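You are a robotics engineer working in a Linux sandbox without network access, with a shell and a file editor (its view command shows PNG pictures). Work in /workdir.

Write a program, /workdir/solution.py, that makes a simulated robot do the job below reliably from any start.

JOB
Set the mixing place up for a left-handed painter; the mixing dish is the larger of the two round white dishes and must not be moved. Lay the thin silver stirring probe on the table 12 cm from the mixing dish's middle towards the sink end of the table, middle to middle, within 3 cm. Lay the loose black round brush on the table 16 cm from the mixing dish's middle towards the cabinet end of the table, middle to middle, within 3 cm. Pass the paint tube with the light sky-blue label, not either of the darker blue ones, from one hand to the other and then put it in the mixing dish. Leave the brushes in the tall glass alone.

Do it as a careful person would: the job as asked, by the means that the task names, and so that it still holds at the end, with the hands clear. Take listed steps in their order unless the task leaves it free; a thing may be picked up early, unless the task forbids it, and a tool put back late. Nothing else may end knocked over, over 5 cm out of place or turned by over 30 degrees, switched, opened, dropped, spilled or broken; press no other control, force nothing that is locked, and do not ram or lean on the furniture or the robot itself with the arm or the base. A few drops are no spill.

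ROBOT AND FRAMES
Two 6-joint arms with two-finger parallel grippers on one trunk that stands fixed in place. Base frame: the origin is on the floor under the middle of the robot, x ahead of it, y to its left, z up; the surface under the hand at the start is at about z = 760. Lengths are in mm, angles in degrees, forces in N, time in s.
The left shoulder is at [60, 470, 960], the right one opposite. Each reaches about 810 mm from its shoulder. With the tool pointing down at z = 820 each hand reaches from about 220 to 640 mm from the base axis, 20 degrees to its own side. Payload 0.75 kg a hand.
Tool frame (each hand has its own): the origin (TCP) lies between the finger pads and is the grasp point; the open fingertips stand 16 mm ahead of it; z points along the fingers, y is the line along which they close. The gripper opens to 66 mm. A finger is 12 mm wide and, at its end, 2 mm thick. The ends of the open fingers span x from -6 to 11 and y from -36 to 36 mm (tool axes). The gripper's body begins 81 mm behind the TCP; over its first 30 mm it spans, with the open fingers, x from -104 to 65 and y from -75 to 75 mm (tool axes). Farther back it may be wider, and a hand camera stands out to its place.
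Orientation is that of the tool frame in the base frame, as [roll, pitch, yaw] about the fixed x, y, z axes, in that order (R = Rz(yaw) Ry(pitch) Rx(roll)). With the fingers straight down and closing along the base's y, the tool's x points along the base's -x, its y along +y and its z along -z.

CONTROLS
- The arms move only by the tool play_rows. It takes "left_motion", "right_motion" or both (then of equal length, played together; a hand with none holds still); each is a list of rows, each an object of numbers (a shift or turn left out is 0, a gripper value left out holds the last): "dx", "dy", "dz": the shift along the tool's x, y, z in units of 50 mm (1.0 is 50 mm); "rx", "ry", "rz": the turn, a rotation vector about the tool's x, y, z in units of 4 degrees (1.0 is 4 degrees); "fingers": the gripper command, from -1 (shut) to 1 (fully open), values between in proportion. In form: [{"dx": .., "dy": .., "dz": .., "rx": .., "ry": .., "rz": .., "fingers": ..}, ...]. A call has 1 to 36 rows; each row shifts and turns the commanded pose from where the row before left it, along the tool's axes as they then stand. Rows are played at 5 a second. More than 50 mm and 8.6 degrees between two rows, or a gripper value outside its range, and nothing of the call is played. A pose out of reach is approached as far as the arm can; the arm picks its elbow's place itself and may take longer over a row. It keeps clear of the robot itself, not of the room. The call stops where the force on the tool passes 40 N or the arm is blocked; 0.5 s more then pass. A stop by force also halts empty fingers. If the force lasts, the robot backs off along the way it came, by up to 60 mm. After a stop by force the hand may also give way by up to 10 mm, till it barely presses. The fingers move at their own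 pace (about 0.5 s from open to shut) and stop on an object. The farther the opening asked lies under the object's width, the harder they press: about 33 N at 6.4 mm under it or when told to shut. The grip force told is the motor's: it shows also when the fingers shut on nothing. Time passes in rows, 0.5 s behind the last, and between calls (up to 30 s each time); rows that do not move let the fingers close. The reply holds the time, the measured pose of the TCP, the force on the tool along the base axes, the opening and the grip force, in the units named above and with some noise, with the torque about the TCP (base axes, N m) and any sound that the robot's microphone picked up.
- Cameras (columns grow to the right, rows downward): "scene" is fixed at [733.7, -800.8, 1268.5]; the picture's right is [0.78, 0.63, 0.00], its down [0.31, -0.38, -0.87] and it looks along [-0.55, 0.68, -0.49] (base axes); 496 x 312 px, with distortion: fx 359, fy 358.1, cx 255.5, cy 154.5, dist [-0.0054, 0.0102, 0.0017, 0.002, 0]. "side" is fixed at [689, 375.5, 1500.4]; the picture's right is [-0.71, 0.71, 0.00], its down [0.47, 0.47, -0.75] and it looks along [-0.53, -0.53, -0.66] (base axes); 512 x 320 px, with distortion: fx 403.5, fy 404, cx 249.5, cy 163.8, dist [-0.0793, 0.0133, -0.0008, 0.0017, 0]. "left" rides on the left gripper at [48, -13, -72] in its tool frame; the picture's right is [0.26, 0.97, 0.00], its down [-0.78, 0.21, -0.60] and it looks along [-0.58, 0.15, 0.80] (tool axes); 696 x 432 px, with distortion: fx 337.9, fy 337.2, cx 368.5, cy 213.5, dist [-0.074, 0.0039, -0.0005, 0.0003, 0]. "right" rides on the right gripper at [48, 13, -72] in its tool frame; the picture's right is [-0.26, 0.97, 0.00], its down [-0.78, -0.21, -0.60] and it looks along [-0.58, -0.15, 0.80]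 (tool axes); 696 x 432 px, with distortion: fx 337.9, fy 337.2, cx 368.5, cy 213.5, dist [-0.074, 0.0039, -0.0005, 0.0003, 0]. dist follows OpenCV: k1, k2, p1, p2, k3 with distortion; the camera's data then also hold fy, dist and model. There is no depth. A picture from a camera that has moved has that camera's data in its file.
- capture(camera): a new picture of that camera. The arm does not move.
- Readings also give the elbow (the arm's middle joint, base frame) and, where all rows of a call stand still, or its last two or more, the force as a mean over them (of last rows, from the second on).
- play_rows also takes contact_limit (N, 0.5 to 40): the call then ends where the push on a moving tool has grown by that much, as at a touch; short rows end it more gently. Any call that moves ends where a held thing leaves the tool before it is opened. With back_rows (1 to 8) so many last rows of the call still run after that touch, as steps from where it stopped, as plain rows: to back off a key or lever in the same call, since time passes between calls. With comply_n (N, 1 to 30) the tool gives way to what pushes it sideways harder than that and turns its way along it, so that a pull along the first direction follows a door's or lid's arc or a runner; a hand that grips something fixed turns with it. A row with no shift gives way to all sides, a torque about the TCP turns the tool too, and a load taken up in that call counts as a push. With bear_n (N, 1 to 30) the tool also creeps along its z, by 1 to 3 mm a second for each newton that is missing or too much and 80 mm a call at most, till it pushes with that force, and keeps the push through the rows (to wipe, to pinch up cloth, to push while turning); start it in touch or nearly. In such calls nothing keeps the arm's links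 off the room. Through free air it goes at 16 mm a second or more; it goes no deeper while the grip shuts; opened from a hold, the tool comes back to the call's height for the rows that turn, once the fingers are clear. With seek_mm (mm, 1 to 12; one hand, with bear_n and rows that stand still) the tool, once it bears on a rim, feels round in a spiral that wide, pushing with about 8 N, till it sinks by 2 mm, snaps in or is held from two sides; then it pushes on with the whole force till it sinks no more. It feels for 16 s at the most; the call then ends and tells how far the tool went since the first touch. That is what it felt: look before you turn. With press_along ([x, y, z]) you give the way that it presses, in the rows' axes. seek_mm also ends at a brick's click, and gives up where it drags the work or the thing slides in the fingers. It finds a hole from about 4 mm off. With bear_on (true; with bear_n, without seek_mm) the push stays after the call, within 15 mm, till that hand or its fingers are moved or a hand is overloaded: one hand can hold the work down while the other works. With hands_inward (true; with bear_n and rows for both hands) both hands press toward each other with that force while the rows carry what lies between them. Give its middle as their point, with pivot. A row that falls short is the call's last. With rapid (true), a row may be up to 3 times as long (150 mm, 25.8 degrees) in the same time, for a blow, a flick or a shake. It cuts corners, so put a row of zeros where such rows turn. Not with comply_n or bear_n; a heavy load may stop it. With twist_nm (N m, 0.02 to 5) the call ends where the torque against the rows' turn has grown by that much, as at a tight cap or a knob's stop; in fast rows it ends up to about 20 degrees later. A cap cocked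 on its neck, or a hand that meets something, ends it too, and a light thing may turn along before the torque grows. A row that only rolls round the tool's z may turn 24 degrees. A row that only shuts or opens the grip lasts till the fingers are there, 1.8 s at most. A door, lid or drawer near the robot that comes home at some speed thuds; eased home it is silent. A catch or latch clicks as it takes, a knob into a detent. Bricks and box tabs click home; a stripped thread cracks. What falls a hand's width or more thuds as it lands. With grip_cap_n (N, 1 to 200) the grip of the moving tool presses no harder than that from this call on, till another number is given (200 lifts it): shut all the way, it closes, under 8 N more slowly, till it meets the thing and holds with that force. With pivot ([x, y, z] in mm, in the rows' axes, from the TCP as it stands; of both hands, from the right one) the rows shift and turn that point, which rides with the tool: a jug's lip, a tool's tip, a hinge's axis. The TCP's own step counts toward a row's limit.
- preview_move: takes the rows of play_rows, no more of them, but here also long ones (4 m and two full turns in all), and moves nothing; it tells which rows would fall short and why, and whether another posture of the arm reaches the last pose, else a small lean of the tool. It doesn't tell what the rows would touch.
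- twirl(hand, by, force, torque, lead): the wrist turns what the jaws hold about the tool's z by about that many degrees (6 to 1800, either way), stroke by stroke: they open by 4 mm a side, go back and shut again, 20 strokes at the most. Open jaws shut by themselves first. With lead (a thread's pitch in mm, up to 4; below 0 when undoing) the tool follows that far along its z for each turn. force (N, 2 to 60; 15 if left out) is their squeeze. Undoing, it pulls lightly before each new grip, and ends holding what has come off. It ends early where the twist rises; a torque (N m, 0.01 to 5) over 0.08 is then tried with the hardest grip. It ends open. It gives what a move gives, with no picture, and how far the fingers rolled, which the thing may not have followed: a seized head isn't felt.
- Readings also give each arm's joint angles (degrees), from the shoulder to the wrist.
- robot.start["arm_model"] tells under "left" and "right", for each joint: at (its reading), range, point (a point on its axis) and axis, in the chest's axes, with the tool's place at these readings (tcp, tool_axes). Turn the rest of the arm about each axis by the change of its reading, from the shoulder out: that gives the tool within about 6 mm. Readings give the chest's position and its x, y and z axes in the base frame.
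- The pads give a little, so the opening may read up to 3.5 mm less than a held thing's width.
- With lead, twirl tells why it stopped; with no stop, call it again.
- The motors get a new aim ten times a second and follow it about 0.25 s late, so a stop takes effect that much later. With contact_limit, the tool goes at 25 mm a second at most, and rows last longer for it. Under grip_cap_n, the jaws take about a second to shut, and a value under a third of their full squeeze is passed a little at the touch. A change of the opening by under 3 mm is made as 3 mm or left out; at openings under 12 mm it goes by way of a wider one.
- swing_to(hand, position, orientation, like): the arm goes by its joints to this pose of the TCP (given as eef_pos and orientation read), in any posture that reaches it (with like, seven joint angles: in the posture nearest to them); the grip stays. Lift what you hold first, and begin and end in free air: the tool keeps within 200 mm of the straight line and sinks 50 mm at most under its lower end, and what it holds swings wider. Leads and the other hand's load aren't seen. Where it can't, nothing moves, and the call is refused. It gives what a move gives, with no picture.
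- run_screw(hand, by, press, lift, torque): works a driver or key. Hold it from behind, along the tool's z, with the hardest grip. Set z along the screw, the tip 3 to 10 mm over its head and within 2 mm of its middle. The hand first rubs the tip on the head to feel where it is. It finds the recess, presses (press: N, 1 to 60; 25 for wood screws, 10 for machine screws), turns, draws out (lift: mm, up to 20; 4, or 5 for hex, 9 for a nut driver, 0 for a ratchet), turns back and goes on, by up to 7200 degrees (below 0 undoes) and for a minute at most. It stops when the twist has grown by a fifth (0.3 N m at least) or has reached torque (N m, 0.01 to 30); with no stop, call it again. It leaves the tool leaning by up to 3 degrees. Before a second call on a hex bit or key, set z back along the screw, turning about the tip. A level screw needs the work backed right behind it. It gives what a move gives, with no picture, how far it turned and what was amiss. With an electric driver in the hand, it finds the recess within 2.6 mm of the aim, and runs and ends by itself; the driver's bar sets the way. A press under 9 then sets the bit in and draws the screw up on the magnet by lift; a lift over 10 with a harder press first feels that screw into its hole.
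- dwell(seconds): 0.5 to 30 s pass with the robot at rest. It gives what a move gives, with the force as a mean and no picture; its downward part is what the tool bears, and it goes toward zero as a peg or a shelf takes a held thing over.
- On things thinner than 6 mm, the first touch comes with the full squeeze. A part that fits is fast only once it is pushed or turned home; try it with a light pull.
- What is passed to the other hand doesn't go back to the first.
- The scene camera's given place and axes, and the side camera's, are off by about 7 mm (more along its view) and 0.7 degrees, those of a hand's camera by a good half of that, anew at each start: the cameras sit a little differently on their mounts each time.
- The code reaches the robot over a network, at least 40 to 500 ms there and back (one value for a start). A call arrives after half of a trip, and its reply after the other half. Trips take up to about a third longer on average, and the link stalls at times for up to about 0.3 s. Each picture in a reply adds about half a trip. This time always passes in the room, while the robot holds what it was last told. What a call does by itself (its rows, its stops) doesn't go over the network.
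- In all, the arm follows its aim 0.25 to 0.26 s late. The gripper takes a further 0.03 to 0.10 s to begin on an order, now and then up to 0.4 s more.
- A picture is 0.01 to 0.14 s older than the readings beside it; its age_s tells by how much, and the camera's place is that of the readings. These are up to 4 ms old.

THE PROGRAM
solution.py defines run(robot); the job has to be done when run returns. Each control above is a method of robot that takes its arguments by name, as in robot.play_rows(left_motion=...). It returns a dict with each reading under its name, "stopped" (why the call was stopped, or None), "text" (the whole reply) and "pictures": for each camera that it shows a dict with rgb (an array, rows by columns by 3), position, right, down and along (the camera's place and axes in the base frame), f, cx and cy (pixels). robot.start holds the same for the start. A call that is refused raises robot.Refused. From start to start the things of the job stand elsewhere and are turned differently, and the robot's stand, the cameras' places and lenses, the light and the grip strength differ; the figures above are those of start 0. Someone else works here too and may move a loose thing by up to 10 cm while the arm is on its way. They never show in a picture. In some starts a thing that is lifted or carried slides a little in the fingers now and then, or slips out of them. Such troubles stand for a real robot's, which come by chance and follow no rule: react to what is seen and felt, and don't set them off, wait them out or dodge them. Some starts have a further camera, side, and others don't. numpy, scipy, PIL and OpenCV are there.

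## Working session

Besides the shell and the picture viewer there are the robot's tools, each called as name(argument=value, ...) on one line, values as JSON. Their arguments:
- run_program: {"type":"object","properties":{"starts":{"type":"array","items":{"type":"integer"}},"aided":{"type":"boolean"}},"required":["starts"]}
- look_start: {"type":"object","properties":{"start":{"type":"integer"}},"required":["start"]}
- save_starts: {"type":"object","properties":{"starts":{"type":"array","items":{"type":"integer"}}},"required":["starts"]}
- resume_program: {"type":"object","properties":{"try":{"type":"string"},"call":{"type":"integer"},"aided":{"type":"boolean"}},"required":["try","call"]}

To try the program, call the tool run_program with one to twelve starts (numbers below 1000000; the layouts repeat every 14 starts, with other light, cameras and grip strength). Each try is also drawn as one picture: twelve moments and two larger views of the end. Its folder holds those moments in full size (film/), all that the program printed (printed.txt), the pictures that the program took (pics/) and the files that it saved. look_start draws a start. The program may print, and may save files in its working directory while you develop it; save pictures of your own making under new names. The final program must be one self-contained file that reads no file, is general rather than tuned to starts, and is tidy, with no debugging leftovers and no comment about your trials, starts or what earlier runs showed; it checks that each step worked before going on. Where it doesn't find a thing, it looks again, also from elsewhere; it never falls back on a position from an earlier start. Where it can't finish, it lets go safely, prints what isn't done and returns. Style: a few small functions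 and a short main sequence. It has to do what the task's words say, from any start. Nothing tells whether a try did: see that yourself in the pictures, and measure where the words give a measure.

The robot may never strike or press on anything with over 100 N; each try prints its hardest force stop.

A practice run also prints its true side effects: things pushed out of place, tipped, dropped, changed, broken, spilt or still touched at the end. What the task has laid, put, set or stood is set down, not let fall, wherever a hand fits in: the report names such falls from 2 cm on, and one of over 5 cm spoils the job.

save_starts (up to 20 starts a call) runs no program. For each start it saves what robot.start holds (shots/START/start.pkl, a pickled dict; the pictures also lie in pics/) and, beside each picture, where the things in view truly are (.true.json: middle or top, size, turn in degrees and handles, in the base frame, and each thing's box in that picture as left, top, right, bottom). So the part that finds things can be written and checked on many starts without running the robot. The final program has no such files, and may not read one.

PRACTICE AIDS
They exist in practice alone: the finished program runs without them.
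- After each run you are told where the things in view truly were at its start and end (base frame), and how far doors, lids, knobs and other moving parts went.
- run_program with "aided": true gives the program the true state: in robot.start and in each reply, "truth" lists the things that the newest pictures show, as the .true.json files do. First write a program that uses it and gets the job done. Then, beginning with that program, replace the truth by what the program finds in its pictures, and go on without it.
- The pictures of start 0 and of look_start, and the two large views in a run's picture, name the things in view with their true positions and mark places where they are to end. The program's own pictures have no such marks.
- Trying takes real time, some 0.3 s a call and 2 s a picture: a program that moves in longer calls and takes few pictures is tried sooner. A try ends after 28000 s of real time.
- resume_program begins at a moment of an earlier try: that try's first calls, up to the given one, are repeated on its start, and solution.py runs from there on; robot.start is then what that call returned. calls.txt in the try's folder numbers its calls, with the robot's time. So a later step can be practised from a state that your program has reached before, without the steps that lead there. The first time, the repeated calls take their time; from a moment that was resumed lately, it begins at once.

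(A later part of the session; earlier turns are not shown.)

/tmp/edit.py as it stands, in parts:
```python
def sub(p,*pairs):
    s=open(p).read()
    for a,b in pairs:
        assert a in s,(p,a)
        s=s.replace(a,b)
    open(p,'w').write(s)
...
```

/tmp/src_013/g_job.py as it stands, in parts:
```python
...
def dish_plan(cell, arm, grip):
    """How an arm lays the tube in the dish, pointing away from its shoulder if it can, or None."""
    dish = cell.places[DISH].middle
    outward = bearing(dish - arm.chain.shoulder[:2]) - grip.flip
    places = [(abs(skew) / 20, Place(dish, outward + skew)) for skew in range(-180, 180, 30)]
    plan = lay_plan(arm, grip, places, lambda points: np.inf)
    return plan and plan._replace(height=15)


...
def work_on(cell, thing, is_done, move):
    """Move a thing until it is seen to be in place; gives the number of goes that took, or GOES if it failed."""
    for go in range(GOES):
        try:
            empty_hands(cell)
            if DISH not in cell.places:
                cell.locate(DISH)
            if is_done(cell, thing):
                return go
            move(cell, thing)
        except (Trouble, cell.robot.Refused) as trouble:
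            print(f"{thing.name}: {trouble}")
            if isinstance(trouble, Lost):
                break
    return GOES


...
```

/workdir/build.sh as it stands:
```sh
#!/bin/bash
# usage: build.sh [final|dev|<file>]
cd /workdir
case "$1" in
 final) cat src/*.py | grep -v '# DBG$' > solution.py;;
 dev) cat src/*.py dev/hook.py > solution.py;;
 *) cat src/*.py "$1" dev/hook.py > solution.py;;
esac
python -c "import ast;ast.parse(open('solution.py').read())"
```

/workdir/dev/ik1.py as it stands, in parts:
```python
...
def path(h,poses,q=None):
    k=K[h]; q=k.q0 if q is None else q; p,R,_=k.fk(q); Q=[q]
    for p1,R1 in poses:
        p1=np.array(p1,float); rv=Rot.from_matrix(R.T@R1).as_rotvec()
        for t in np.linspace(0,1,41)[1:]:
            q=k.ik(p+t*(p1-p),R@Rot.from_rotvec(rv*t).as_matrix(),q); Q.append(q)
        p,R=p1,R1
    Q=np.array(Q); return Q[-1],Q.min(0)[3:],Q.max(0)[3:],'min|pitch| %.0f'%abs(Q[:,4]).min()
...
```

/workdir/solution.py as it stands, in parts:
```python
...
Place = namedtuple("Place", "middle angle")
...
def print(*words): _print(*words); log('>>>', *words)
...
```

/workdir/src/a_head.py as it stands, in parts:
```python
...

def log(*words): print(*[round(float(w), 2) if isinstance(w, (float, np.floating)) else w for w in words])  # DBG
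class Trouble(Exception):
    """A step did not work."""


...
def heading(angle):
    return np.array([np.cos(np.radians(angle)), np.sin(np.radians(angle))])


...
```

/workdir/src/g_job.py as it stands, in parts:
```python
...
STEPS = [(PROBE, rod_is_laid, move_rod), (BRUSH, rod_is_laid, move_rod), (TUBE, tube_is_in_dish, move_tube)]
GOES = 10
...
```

```bash
cd /workdir && cat src/f_handle.py
```

```text
# ---------------------------------------------------------------- picking up and laying down

# A grip: where along the thing, the hand's heading to it, its tilt, and how much deeper than a table allows.
Grip = namedtuple("Grip", "thing offset flip tilt depth", defaults=[0])
Plan = namedtuple("Plan", "cost arm grip place lean height", defaults=[0, 2])

REACH = 585.0
CARRY = 70.0            # height of the fingertips on the way; clears the dish even when the arm sags
HOVER = 33.0


@lru_cache(maxsize=None)
def gripping(grip, lean):
    """The hand's pose on a thing that lies along x with its middle at the origin."""
    axes, tilt = turn([lean, 0, 0]) @ attitude(grip.flip, grip.tilt), np.radians(grip.tilt)
    depth = grip.depth + (grip.thing.z - TABLE - 6 * abs(np.sin(tilt)) - 0.1 * abs(lean)) / np.cos(tilt)
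    return np.array([grip.offset, 0, 0]) + depth * axes[:, 2] - axes @ FINGERTIP, axes


def hand_pose(grip, place, lean=0):
    (position, axes), (cos, sin) = gripping(grip, lean), heading(place.angle)
    rot = np.array([[cos, -sin, 0], [sin, cos, 0], [0, 0, 1]])
    return np.r_[place.middle, grip.thing.z] + rot @ position, rot @ axes


def finger_prints(grip, place, opening):
    return spread(place, [(grip.offset + along, side * across) for along, side, across in
                          product((-10, 0, 10), (-1, 1), (grip.thing.half_width + 2, opening / 2 + 2, opening / 2 + 8))])


def awkwardness(arm, grip, place, lean=0):
    """A cost for stretching the arm and twisting its wrist; infinite out of reach."""
    position, axes = hand_pose(grip, place, lean)
    stretch = arm.chain.stretch(position + 45 * UP, axes)
    twist = abs(wrap(place.angle + grip.flip - bearing(position - arm.chain.shoulder)))
    if stretch > REACH or twist > 160:
        return np.inf
    return max(0, stretch - 550) / 8 + max(0, twist - 80) / 12 + abs(lean) / 2


def pick_plans(arm, thing, place, room):
    """Ways for an arm to grip a thing, the best first."""
    plans = []
    for offset, flip, tilt in product(thing.grips, (0, 180), (0, -12, 12, -24, 24, 35)):
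        grip = Grip(thing, offset, flip, tilt)
        cost = awkwardness(arm, grip, place)
        if cost < np.inf:
            cramp = max(0, 8 - room(finger_prints(grip, place, thing.opening)))
            plans.append(Plan(cost + thing.grips[offset] + abs(tilt) / 3 + 1.5 * cramp, arm, grip, place))
    return sorted(plans, key=lambda plan: plan.cost)


def lay_plan(arm, grip, places, room):
    """The best of several (cost, place) to lay a gripped thing on, or None."""
    plans = []
    for cost, place in places:
        strain, lean = min((awkwardness(arm, grip, place, lean), lean) for lean in (0, -7, 7, -14, 14))
        if strain < np.inf:
            cramp = max(0, 10 - room(finger_prints(grip, place, 2 * grip.thing.half_width + 14)))
            plans.append(Plan(cost + strain + cramp, arm, grip, place, lean))
    return min(plans, key=lambda plan: plan.cost, default=None)


def free_places(thing, spots, room):
    """Of (cost, middle) those with room for the thing, as (cost, place), the best first."""
    places = []
    for (cost, middle), angle in product(spots, range(-180, 180, 15)):
        place = Place(middle, angle)
        clear = room(thing.border(place))
        if clear > 4:
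            places.append((cost + max(0, 22 - clear) / 2 + min(abs(angle), 40 + abs(wrap(2 * angle)) / 2) / 10, place))
    return sorted(places, key=lambda entry: entry[0])


def goal_places(thing, goal, room):
    spots = [(0, goal)] + [(radius / 1.5, goal + radius * heading(angle)) for radius in (9, 16) for angle in range(0, 360, 45)]
    return free_places(thing, spots, room)[:120]


def relay_plan(cell, arm):
    """A place for an arm's load where the other arm can take it."""
    grip, thing, taker = arm.load, arm.load.thing, cell.other(arm)
    room = cell.room(thing, [MAT])
    spots = [np.array(spot, float) for spot in product(range(270, 480, 20), range(-140, 141, 20))]
    far = lambda spot: sum(max(0, np.linalg.norm(spot - each.chain.shoulder[:2]) - 545) for each in cell.arms) / 4
    plans = []
    for entry in free_places(thing, [(far(spot) + max(0, 330 - spot[0]) / 10, spot) for spot in spots], room):
        plan = lay_plan(arm, grip, [entry], room)
        taking = plan and pick_plans(taker, thing, plan.place, room)
        if taking:
            plans.append(plan._replace(cost=plan.cost + taking[0].cost))
        if len(plans) > 40:
            break
    return min(plans, key=lambda plan: plan.cost, default=None)


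def aside_plan(cell, arm):
    """A place nearby for an arm's load, off the rods' goals."""
    thing, below = arm.load.thing, arm.pose()[0][:2]
    room = cell.room(thing, [MAT])
    spots = [np.array(spot, float) for spot in product(range(280, 500, 30), range(-600, 160, 30))]
    spots = [(np.linalg.norm(spot - below) / 20, spot) for spot in spots
             if all(np.linalg.norm(spot - cell.goal(rod)) > 75 for rod in GOALS)]
    return lay_plan(arm, arm.load, free_places(thing, spots, room)[:400], room)


def holds(arm, thing):
    return 1.5 < arm.gap() < 2 * thing.half_width + 5


def check_load(arm):
    log("gap", arm.name, arm.gap())  # DBG
    if not holds(arm, arm.load.thing):
        raise Trouble(f"the {arm.load.thing.name} slipped out")


def pick(cell, plan):
    """Grip a thing, after a last look from just above it, and lift it."""
    arm, grip, thing = plan.arm, plan.grip, plan.grip.thing
    log("pick", arm.name, thing.name, grip[1:], plan.cost)  # DBG
    position, axes = hand_pose(grip, plan.place)
    arm.move(position + 80 * UP, axes)
    arm.move(position + 45 * UP, axes, within=8)
    place, misfit, seen = thing.fit([cell.see(arm)], plan.place)
    log("close", place.middle - plan.place.middle, place.angle - plan.place.angle, misfit, seen)  # DBG
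    drift, ahead = place.middle - plan.place.middle, heading(place.angle)
    if misfit > 0.65 or seen < 0.3 or np.linalg.norm(drift) > 15:
        raise Trouble(f"the {thing.name} is no longer where it was")
    position, axes = hand_pose(grip, Place(place.middle - (drift @ ahead) * ahead, place.angle))
    arm.open(thing.opening)
    if not arm.approach(position + (2 if thing is TUBE else -1.5) * UP, axes, near=5.5):
        raise Trouble(f"something is in the way of the fingers at the {thing.name}")
    arm.open(0)
    log("gap", arm.gap(), arm.read("finger_force"))  # DBG
    if not holds(arm, thing):
        raise Trouble(f"the fingers missed the {thing.name}")
    arm.load = grip
    arm.rise(CARRY)
    arm.snap()  # DBG
    check_load(arm)


def fetch(cell, thing, suits=lambda arm, grip: True):
    """Pick a thing up, if possible in a way that suits what follows; gives the arm that holds it."""
    room = cell.room(thing, [MAT, WOOD])
    plans = sorted((plan for arm in cell.arms for plan in pick_plans(arm, thing, cell.places[thing], room)[:24]),
                   key=lambda plan: plan.cost)
    for plan in chain((plan for plan in plans if plan.cost < 30 and suits(plan.arm, plan.grip)), plans):
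        cell.stand_by(cell.other(plan.arm))
        if plan.arm.may_go(*hand_pose(plan.grip, plan.place)):
            pick(cell, plan)
            return plan.arm
    raise Trouble(f"the {thing.name} is out of reach")


def carry(plan):
    """Bring the load to just above its place."""
    if not plan:
        raise Trouble("there is no free place in reach")
    position, axes = hand_pose(plan.grip, plan.place, plan.lean)
    log("carry", plan.arm.name, plan.place.middle, plan.place.angle, plan.lean, plan.cost)  # DBG
    plan.arm.rise(CARRY)
    plan.arm.move(position + (CARRY + 5) * UP, axes, within=15, step=35)
    plan.arm.move(position + (plan.height + HOVER) * UP, axes, within=8, step=25)
    plan.arm.snap()  # DBG
    check_load(plan.arm)


def lower(plan):
    """Lower the load onto its place; tells whether it got there."""
    position, axes = hand_pose(plan.grip, plan.place, plan.lean)
    return plan.arm.approach(position + plan.height * UP, axes, near=8)


def release(cell, arm, place):
    arm.open(min(arm.gap() + 12, OPEN))
    if arm.load:
        cell.places[arm.load.thing], arm.load = place, None
    arm.rise(CARRY)
    arm.open(OPEN)


def deliver(cell, plan):
    """Carry a load to a place that depends on the dish's, and set it down if the dish is still seen there."""
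    carry(plan)
    cell.watch_dish(cell.other(plan.arm))
    if not lower(plan):
        raise Trouble(f"something lies where the {plan.grip.thing.name} should go")
    release(cell, plan.arm, plan.place)


def empty_hands(cell):
    """Lay aside whatever is held, and open and lift the hands."""
    for arm in cell.arms:
        if arm.load and holds(arm, arm.load.thing):
            cell.stand_by(cell.other(arm))
            plan = aside_plan(cell, arm)
            carry(plan)
            lower(plan)
            release(cell, arm, plan.place)
        elif arm.gap() < OPEN - 3:
            release(cell, arm, Place(np.clip(arm.pose()[0][:2], *WORKPLACE), 0.0))
```

```bash
cd /workdir && cat src/g_job.py; cat dev/hook.py
```

```text
# ---------------------------------------------------------------- the two rods

def rod_is_laid(cell, rod):
    miss = cell.locate(rod).middle - cell.goal(rod)
    log("== rod", rod.name, miss)  # DBG
    return np.linalg.norm(miss) < 20


def move_rod(cell, rod):
    """Lay a rod at its goal, or else where the other arm can take it there."""
    for thing in set(cell.places) - {DISH, rod}:
        if np.linalg.norm(thing.border(cell.places[thing]) - cell.goal(rod), axis=1).min() < 16:
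            cell.locate(thing)
            fetch(cell, thing)
            return empty_hands(cell)

    def goal_plan(arm, grip):
        """Only the arm on the goal's side of the dish lays a rod there."""
        if arm.side * GOALS[rod] > 0:
            room = cell.room(rod, [MAT])
            return lay_plan(arm, grip, goal_places(rod, cell.goal(rod), room), room)
        return None

    arm = fetch(cell, rod, goal_plan)
    deliver(cell, goal_plan(arm, arm.load) or relay_plan(cell, arm))


# ---------------------------------------------------------------- the tube

Meeting = namedtuple("Meeting", "giving take turned")

OVER = turn([180, 0, 0])                    # the second hand takes the tube from its other side


def on_frame(grip, middle, frame):
    """The hand's pose on a thing with this middle and these axes."""
    position, axes = gripping(grip, 0)
    return middle + frame @ position, frame @ axes


def held_frame(arm):
    """The middle and the axes of an arm's load."""
    (position, axes), (offset, turned) = arm.pose(), gripping(arm.load, 0)
    frame = axes @ turned.T
    return position - frame @ offset, frame


def backed(pose, distance):
    return pose[0] - distance * pose[1][:, 2], pose[1]


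def dish_plan(cell, arm, grip):
    """How an arm lays the tube in the dish, pointing away from its shoulder if it can, or None."""
    dish = cell.places[DISH].middle
    outward = bearing(dish - arm.chain.shoulder[:2]) - grip.flip
    places = [(abs(skew) / 20, Place(dish + 3 * heading(outward + skew), outward + skew)) for skew in range(-180, 180, 30)]
    plan = lay_plan(arm, grip, places, lambda points: np.inf)
    return plan and plan._replace(height=15)


def meeting(cell, giver, grip):
    """Poses for passing the tube, upright over free table and with the hands facing each other, or None."""
    taker, free = cell.other(giver), -np.sign(grip.offset)
    takes = [Grip(TUBE, sum(TUBE.grips) - grip.offset, 180 if free > 0 else 0, tilt, 6) for tilt in (25, 32, 39, 46)]
    plans = [plan for plan in (dish_plan(cell, taker, take) for take in takes) if plan]
    if not plans:
        return None
    take, room = min(plans, key=lambda plan: plan.cost + plan.grip.tilt / 10).grip, cell.room(TUBE, [MAT])
    cost = lambda x, y, yaw, incline: (
        max(0, 60 - room(np.array([[x, y]]))) / 5 + max(0, 120 - np.linalg.norm((x, y) - cell.places[DISH].middle)) / 10
        + abs(x - 370) / 50 + abs(yaw) / 10 + abs(incline - take.tilt / 2) / 10)
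    ways = product(range(290, 491, 40), (-50, -90), (0, -20, 20), (0, 12, 24, 36))
    for x, y, yaw, incline in sorted(ways, key=lambda way: cost(*way)):
        _, top, up = (turn([0, 0, yaw]) @ turn([giver.side * incline, 0, 0]) * [1, giver.side, free]).T
        middle, frame = np.array([x, y, TABLE + 165]), np.column_stack([up, np.cross(top, up), top])
        giving, taking = on_frame(grip, middle, frame), on_frame(take, middle, frame @ OVER)
        position, axes = hand_pose(take, Place(middle[:2], bearing(middle - taker.chain.shoulder) - take.flip))
        poses = [(giver, giving), (giver, backed(giving, 70)), (taker, taking), (taker, backed(taking, 110)),
                 (taker, (position + 100 * UP, axes))]
        if all(arm.reaches(*pose) and pose[1][2, 2] < 0.05 for arm, pose in poses):
            log("meeting", x, y, yaw, incline, take.tilt, grip[1:]) if giver.load else 0  # DBG
            return Meeting(giving, take, poses[-1][1])
    return None


def hand_over(cell, giver, meet):
    """Pass the tube to the other hand."""
    taker = leaving = cell.other(giver)
    giver.rise(120)
    giver.move(*meet.giving, within=4)
    cell.see(giver)
    check_load(giver)
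    middle, frame = held_frame(giver)
    log("held", middle, frame[:, 0])  # DBG
    position, axes = taking = on_frame(meet.take, middle, frame @ OVER)
    try:
        for distance, within in ((110, 25), (60, 5)):
            taker.move(*backed(taking, distance), within)
            cell.see(taker)
        taker.approach(position, axes, near=3, way=-axes[:, 2])
        taker.snap()  # DBG
        taker.open(0)
        if not holds(taker, TUBE):
            raise Trouble("the second hand missed the tube")
        leaving, giver.load, taker.load, cell.receiver = giver, None, meet.take, taker
    finally:
        leaving.open(OPEN)
        leaving.move(*backed(leaving.pose(), 70), within=15, step=20)
        cell.stand_by(leaving)
    check_load(taker)
    taker.move(*meet.turned)
    cell.see(taker)
    check_load(taker)


def tube_is_in_dish(cell, tube):
    """Whether the tube has been passed, and its sky-blue band shows inside the dish."""
    if cell.receiver:
        last, dish = cell.places[DISH], cell.locate(DISH).middle
        cell.expect_dish(last)
        sky = mosaic(cell.latest, dish - 45, (91, 91), 1.0, TABLE + 20)[..., SKY]
        area = sky[np.hypot(*(np.indices(sky.shape) - 45)) < 42].sum()
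        log("== tube sky", area)  # DBG
        return area > 40
    return False


def move_tube(cell, tube):
    """Pick the tube up, pass it to the other hand unless that is done, and lay it in the dish."""
    cell.locate(tube)
    direct = lambda arm, grip: arm is cell.receiver and dish_plan(cell, arm, grip)
    again = any(direct(plan.arm, plan.grip) for arm in cell.arms
                for plan in pick_plans(arm, tube, cell.places[tube], lambda points: np.inf))
    arm = fetch(cell, tube, direct if again else partial(meeting, cell))
    if not direct(arm, arm.load):
        meet = meeting(cell, arm, arm.load)
        if not meet:
            return deliver(cell, relay_plan(cell, arm))
        hand_over(cell, arm, meet)
    deliver(cell, dish_plan(cell, cell.receiver, cell.receiver.load))


# ---------------------------------------------------------------- the job

STEPS = [(PROBE, rod_is_laid, move_rod), (BRUSH, rod_is_laid, move_rod), (TUBE, tube_is_in_dish, move_tube)]
GOES = 10


def advance(cell, goes):
    """Have a go at the first step that is not seen to hold; false if there is none left."""
    for thing, is_done, move in (step for step in STEPS if goes[step[0]] < GOES):
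        try:
            empty_hands(cell)
            if DISH not in cell.places:
                cell.locate(DISH)
            if is_done(cell, thing):
                continue
            move(cell, thing)
        except (Trouble, cell.robot.Refused) as trouble:
            print(f"{thing.name}: {trouble}")
            goes[thing] += GOES * isinstance(trouble, Lost)
        goes[thing] += 1
        return True
    return False


def withdraw(cell):
    try:
        empty_hands(cell)
        for arm in cell.arms:
            cell.stand_by(arm)
    except (Trouble, cell.robot.Refused) as trouble:
        print(f"The hands are not clear: {trouble}")


def run(robot):
    cell, goes = Cell(robot), Counter()
    while advance(cell, goes):
        pass
    withdraw(cell)
    log("goes", list(goes.values()))  # DBG
    undone = [thing.name for thing in goes if goes[thing] >= GOES]
    print("Not in place: " + ", ".join(undone) if undone else "The mixing place is set up.")


# ---- dev hook
import pickle as _pickle, time as _time, traceback as _tb
np.set_printoptions(precision=1, suppress=True, linewidth=200)
class _Spy:
    def __init__(s, robot): s.r = robot; s.start = robot.start; s.Refused = robot.Refused; s.log = [robot.start]; s.last = robot.start; s.calls = []
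    def capture(s, **k):
        c = s.r.capture(**k); c['last'] = {a: b for a, b in s.last.items() if a != 'pictures'}; s.log.append(c); return c
    def __getattr__(s, n):
        def f(**k):
            r = getattr(s.r, n)(**k)
            if 'left_eef_pos' in r: s.last = r
            s.calls.append((n, k, {a: b for a, b in r.items() if a != 'pictures'}, len(s.log)))
            return r
        return f
_lines = []
def log(*words): _lines.append(' '.join(str(round(float(w), 2) if isinstance(w, (float, np.floating)) else w) for w in words))
_print = print
def print(*words): _print(*words); log('>>>', *words)
_run = run
def run(robot):
    spy = _Spy(robot); t = _time.process_time()
    try: _run(spy)
    except Exception: print(_tb.format_exc())
    print('cpu', round(_time.process_time() - t), 'pics', len(spy.log) - 1, 'calls', len(spy.calls), 't', spy.last['t'])
    open('log.txt', 'w').write('\n'.join(_lines) + '\n')
    _pickle.dump(spy.log, open('log.pkl', 'wb')); _pickle.dump(spy.calls, open('calls.pkl', 'wb'))
```

```bash
cd /workdir && ls runs | tail -5 && cat dev/dish_stats.py && ls runs/$(ls runs | tail -1) | head -20
```

```text
020_start118
020_start120
020_start122
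020_start124
020_start125
import pickle,sys,re,numpy as np,glob
np.set_printoptions(precision=0,suppress=True,linewidth=200)
num=lambda s:[float(x) for x in re.findall(r'-?\d+\.?\d*',s)]
for d in sys.argv[1:]:
    try: L=pickle.load(open(d+'/log.pkl','rb')); T=open(d+'/log.txt').read().split('\n')
    except Exception as e: continue
    tr=lambda r,n:next((t for t in r.get('truth',[]) if t['name']==n),None)
    D=np.array([tr(r,'mixing dish') for r in L if tr(r,'mixing dish')][-1]['centre'])
    ts=[tr(r,'cerulean blue tube') for r in L if tr(r,'cerulean blue tube')]
    k=max(i for i,l in enumerate(T) if l.startswith('carry')); ang=num(T[k])[2]
    R=np.array([[np.cos(np.radians(ang)),np.sin(np.radians(ang)),0],[-np.sin(np.radians(ang)),np.cos(np.radians(ang)),0],[0,0,1]])
    hov=[t for t in ts if t['centre'][2]>800][-1]
    m=[l for l in T if l.startswith('meeting')][-1]
    ap=[l for l in T[k:] if 'approach' in l][-1]
    print(d[5:],m[7:],'hover',R@(hov['centre']-D),round(hov['tilt']),'end',R@(ts[-1]['centre']-D),round(ts[-1]['tilt']),ap[16:])
calls.pkl
calls.txt
film
film.png
log.pkl
log.txt
pics
printed.txt
solution.py
```

```bash
cd /workdir && python dev/dish_stats.py runs/019_* runs/020_* && tail -25 runs/020_start113/log.txt && tail -25 runs/020_start125/log.txt
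```

```text
019_start102  370 -50 0 12 25 (16, 180, 0, 0) hover [ 1.  1. 46.] 92 end [-3.  3.  4.] 92  [ 0.6  0.7 -0.7] [-0.9  1.5  5. ]
019_start203  330 -50 0 24 39 (-18, 180, 0, 0) hover [ 1.  0. 46.] 91 end [-2. -2.  4.] 88  [ 4.2 -1.2  4.4] [ 4.5 -4.6  5.2]
019_start209  370 -90 0 12 25 (16, 0, 0, 0) hover [-4.  2. 50.] 92 end [-4.  2.  3.] 95  [ 0.2  1.5 -2. ] [-9.3 12.5  5.5]
019_start217  330 -50 0 24 39 (-18, 180, 0, 0) hover [-4. -3. 50.] 95 end [-1. -1.  4.] 86  [-1.   1.5 -1.4] [-4.   7.8  6.3]
019_start219  490 -50 0 12 25 (-18, 180, 0, 0) hover [ 4.  1. 45.] 95 end [-3. -1.  3.] 92  [ 0.5 -3.2  3.1] [-1.7  1.4  3.5]
019_start235  290 -50 0 12 25 (-18, 0, 0, 0) hover [-5. -4. 40.] 94 end [-4. -0.  3.] 95  [-0.5  0.7  0.6] [-1.2  3.4  5.3]
019_start244  370 -90 0 12 25 (16, 0, 0, 0) hover [-7.  2. 42.] 93 end [-4. -0.  3.] 95  [-1.8  1.8 -2.9] [-9.1 11.7  5.1]
019_start246  290 -50 0 12 25 (16, 180, 0, 0) hover [-2.  0. 40.] 94 end [-2. -1.  4.] 89  [-0.9 -0.7  0.2] [-1.1  1.8  5.3]
019_start253  290 -50 0 12 25 (16, 180, 0, 0) hover [ 5.  1. 48.] 84 end [-1. -1.  4.] 87  [ 0.2  3.  -0. ] [-1.8  1.5  4.9]
019_start275  490 -50 0 12 25 (-18, 180, 0, 0) hover [-2.  1. 46.] 90 end [-0. -2.  4.] 85  [-0.2 -0.8  0.6] [ 2.3 -5.3  5.8]
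020_start112  450 -50 0 12 25 (-15, 0, 0, 0) hover [-8. -2. 42.] 94 end [-3. -3.  4.] 92  [ 0.6 -0.3  1.9] [ 0.8 -3.7  5.8]
020_start113  290 -50 0 12 25 (-15, 180, 0, 0) hover [ 1. -2. 46.] 94 end [ 0. -3.  4.] 83  [1.5 0.3 2.5] [ 4.3 -4.6  5.7]
020_start114  410 -90 0 12 25 (-15, 0, 0, 0) hover [-5. -1. 46.] 95 end [-4. -2.  3.] 94  [-1.   1.4 -2. ] [-4.   7.5  5.3]
020_start115  330 -90 0 12 25 (-15, 0, 0, 0) hover [-6. -1. 50.] 94 end [-4. -1.  3.] 95  [ 2.7 -3.   3.8] [-3.5  4.1  4.2]
020_start116  370 -50 0 12 25 (-15, 180, 0, 0) hover [ 0. -3. 42.] 95 end [-4.  1.  3.] 94  [ 1.   1.3 -0. ] [-6.8  7.1  4.5]
020_start117  330 -50 0 12 32 (-15, 0, 0, 0) hover [-7. -2. 45.] 93 end [-4. -2.  3.] 95  [-0.2  0.7  0.5] [ 1.9 -4.8  4.7]
020_start118  450 -50 0 12 25 (-15, 0, 0, 0) hover [ 3.  2. 37.] 94 end [-4. -1.  3.] 95  [ 1.2 -1.2  2.2] [-6.6  7.9  5.7]
020_start120  290 -50 0 12 25 (-15, 180, 0, 0) hover [ 2. -4. 44.] 89 end [1. 0. 4.] 80  [-1.3 -1.3  1.4] [-5.7  7.7  5.8]
020_start122  450 -50 0 12 25 (-15, 180, 0, 0) hover [ 3.  2. 45.] 93 end [2. 1. 3.] 78  [-1.2 -0.2  0.4] [-6.5  9.4  6.1]
020_start124  330 -50 0 12 25 (-15, 180, 0, 0) hover [-1. -4. 42.] 93 end [-3. -1.  3.] 95  [ 2.2 -4.   7.3] [0.1 1.2 5. ]
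020_start125  370 -90 0 12 25 (-15, 0, 0, 0) hover [ 1. -2. 38.] 93 end [ 2. -1.  3.] 77  [-2.3 -0.   0.9] [-12.7  13.9   5.7]
gap 21.6 32.6
   lift [3.5 1.4 8.2]
gap right 21.5
meeting 290 -50 0 12 25 (-15, 180, 0, 0)
gap right 21.5
held [292.6 -51.8 924.9] [-0.   0.2  1. ]
   approach left [ 0.1 -1.   0.5] [-5.5 11.6  3.7]
   eased [ 0.8 -1.9 -0. ] [-2.4  5.6  2.8]
gap left 17.8
gap left 17.8
carry left [427.3 -52.9] -234.93 0 0.0
gap left 17.8
dish right [429.  -58.8] 0.23 1.0
   approach left [1.5 0.3 2.5] [ 4.3 -4.6  5.7]
   eased [1.3 0.5 2.1] [ 2.7 -4.1  1.4]
   lift [ 4.  -1.3 15.9]
locate stirring probe [428.7  67.7] -0.01 0.08 1.0
== rod stirring probe [-0.3  6.5]
locate round brush [ 426.9 -217. ] -0.45 0.14 1.0
== rod round brush [-2.2  1.8]
locate mixing dish [426.5 -54.3] 142.62 0.08 1.0
== tube sky 216.57
goes [2, 1, 1]
>>> The mixing place is set up.
>>> cpu 56 pics 40 calls 125 t 244.3
gap 21.5 20.8
   lift [2.1 0.5 5.9]
gap right 21.5
meeting 370 -90 0 12 25 (-15, 0, 0, 0)
gap right 21.5
held [369.7 -89.7 927.7] [-0.   0.2  1. ]
   approach left [ 1.  -0.4 -1.5] [-11.2  14.7   2.3]
   eased [ 1.1 -0.6 -1.5] [-3.9  4.   2.7]
gap left 18.8
gap left 18.8
carry left [470.    4.9] -228.59 0 0.0
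gap left 18.8
dish right [470.9  -1. ] 0.25 1.0
   approach left [-2.3 -0.   0.9] [-12.7  13.9   5.7]
   eased [-2.3 -0.3  0.7] [-11.7  14.5   2.6]
   lift [ 2.3 -2.6 12.9]
locate stirring probe [472.2 123. ] 179.99 0.08 1.0
== rod stirring probe [1.2 3.9]
locate round brush [ 467.9 -160. ] -0.43 0.17 1.0
== rod round brush [-3.  1.]
locate mixing dish [469.2   2.5] 145.86 0.12 1.0
== tube sky 130.69
goes [3, 1, 1]
>>> The mixing place is set up.
>>> cpu 60 pics 42 calls 144 t 271.8
```

```bash
cd /workdir && cat /tmp/edit.py && python - <<'E'
import sys; sys.path.insert(0,'/tmp')
from edit import *
sub('src/g_job.py',
 ("Place(dish + 3 * heading(outward + skew), outward + skew)","Place(dish, outward + skew)"),
 ("""    for thing, is_done, move in (step for step in STEPS if goes[step[0]] < GOES):
        try:
""","""    for thing, is_done, move in STEPS:
        if goes[thing] >= GOES:
            continue
        try:
"""),
 ("""            goes[thing] += GOES * isinstance(trouble, Lost)
""","""            if isinstance(trouble, Lost):
                goes[thing] = GOES
"""),
 ('"Not in place: "','"Not seen in place: "'))
sub('src/a_head.py',
 ("""

def log(*words): print(*[round(float(w), 2) if isinstance(w, (float, np.floating)) else w for w in words])  # DBG
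class Trouble""","""

class Trouble"""))
E
./build.sh final && python -m pyflakes solution.py; grep -n "log(" solution.py; wc -l solution.py; ./build.sh dev
```

```text
def sub(p,*pairs):
    s=open(p).read()
    for a,b in pairs:
        assert a in s,(p,a)
        s=s.replace(a,b)
    open(p,'w').write(s)
def between(p,a,b,new):
    s=open(p).read(); i=s.index(a); j=s.index(b,i) if b else len(s); open(p,'w').write(s[:i]+new+s[j:])
1127 solution.py
python3.13: No module named pyflakes
```

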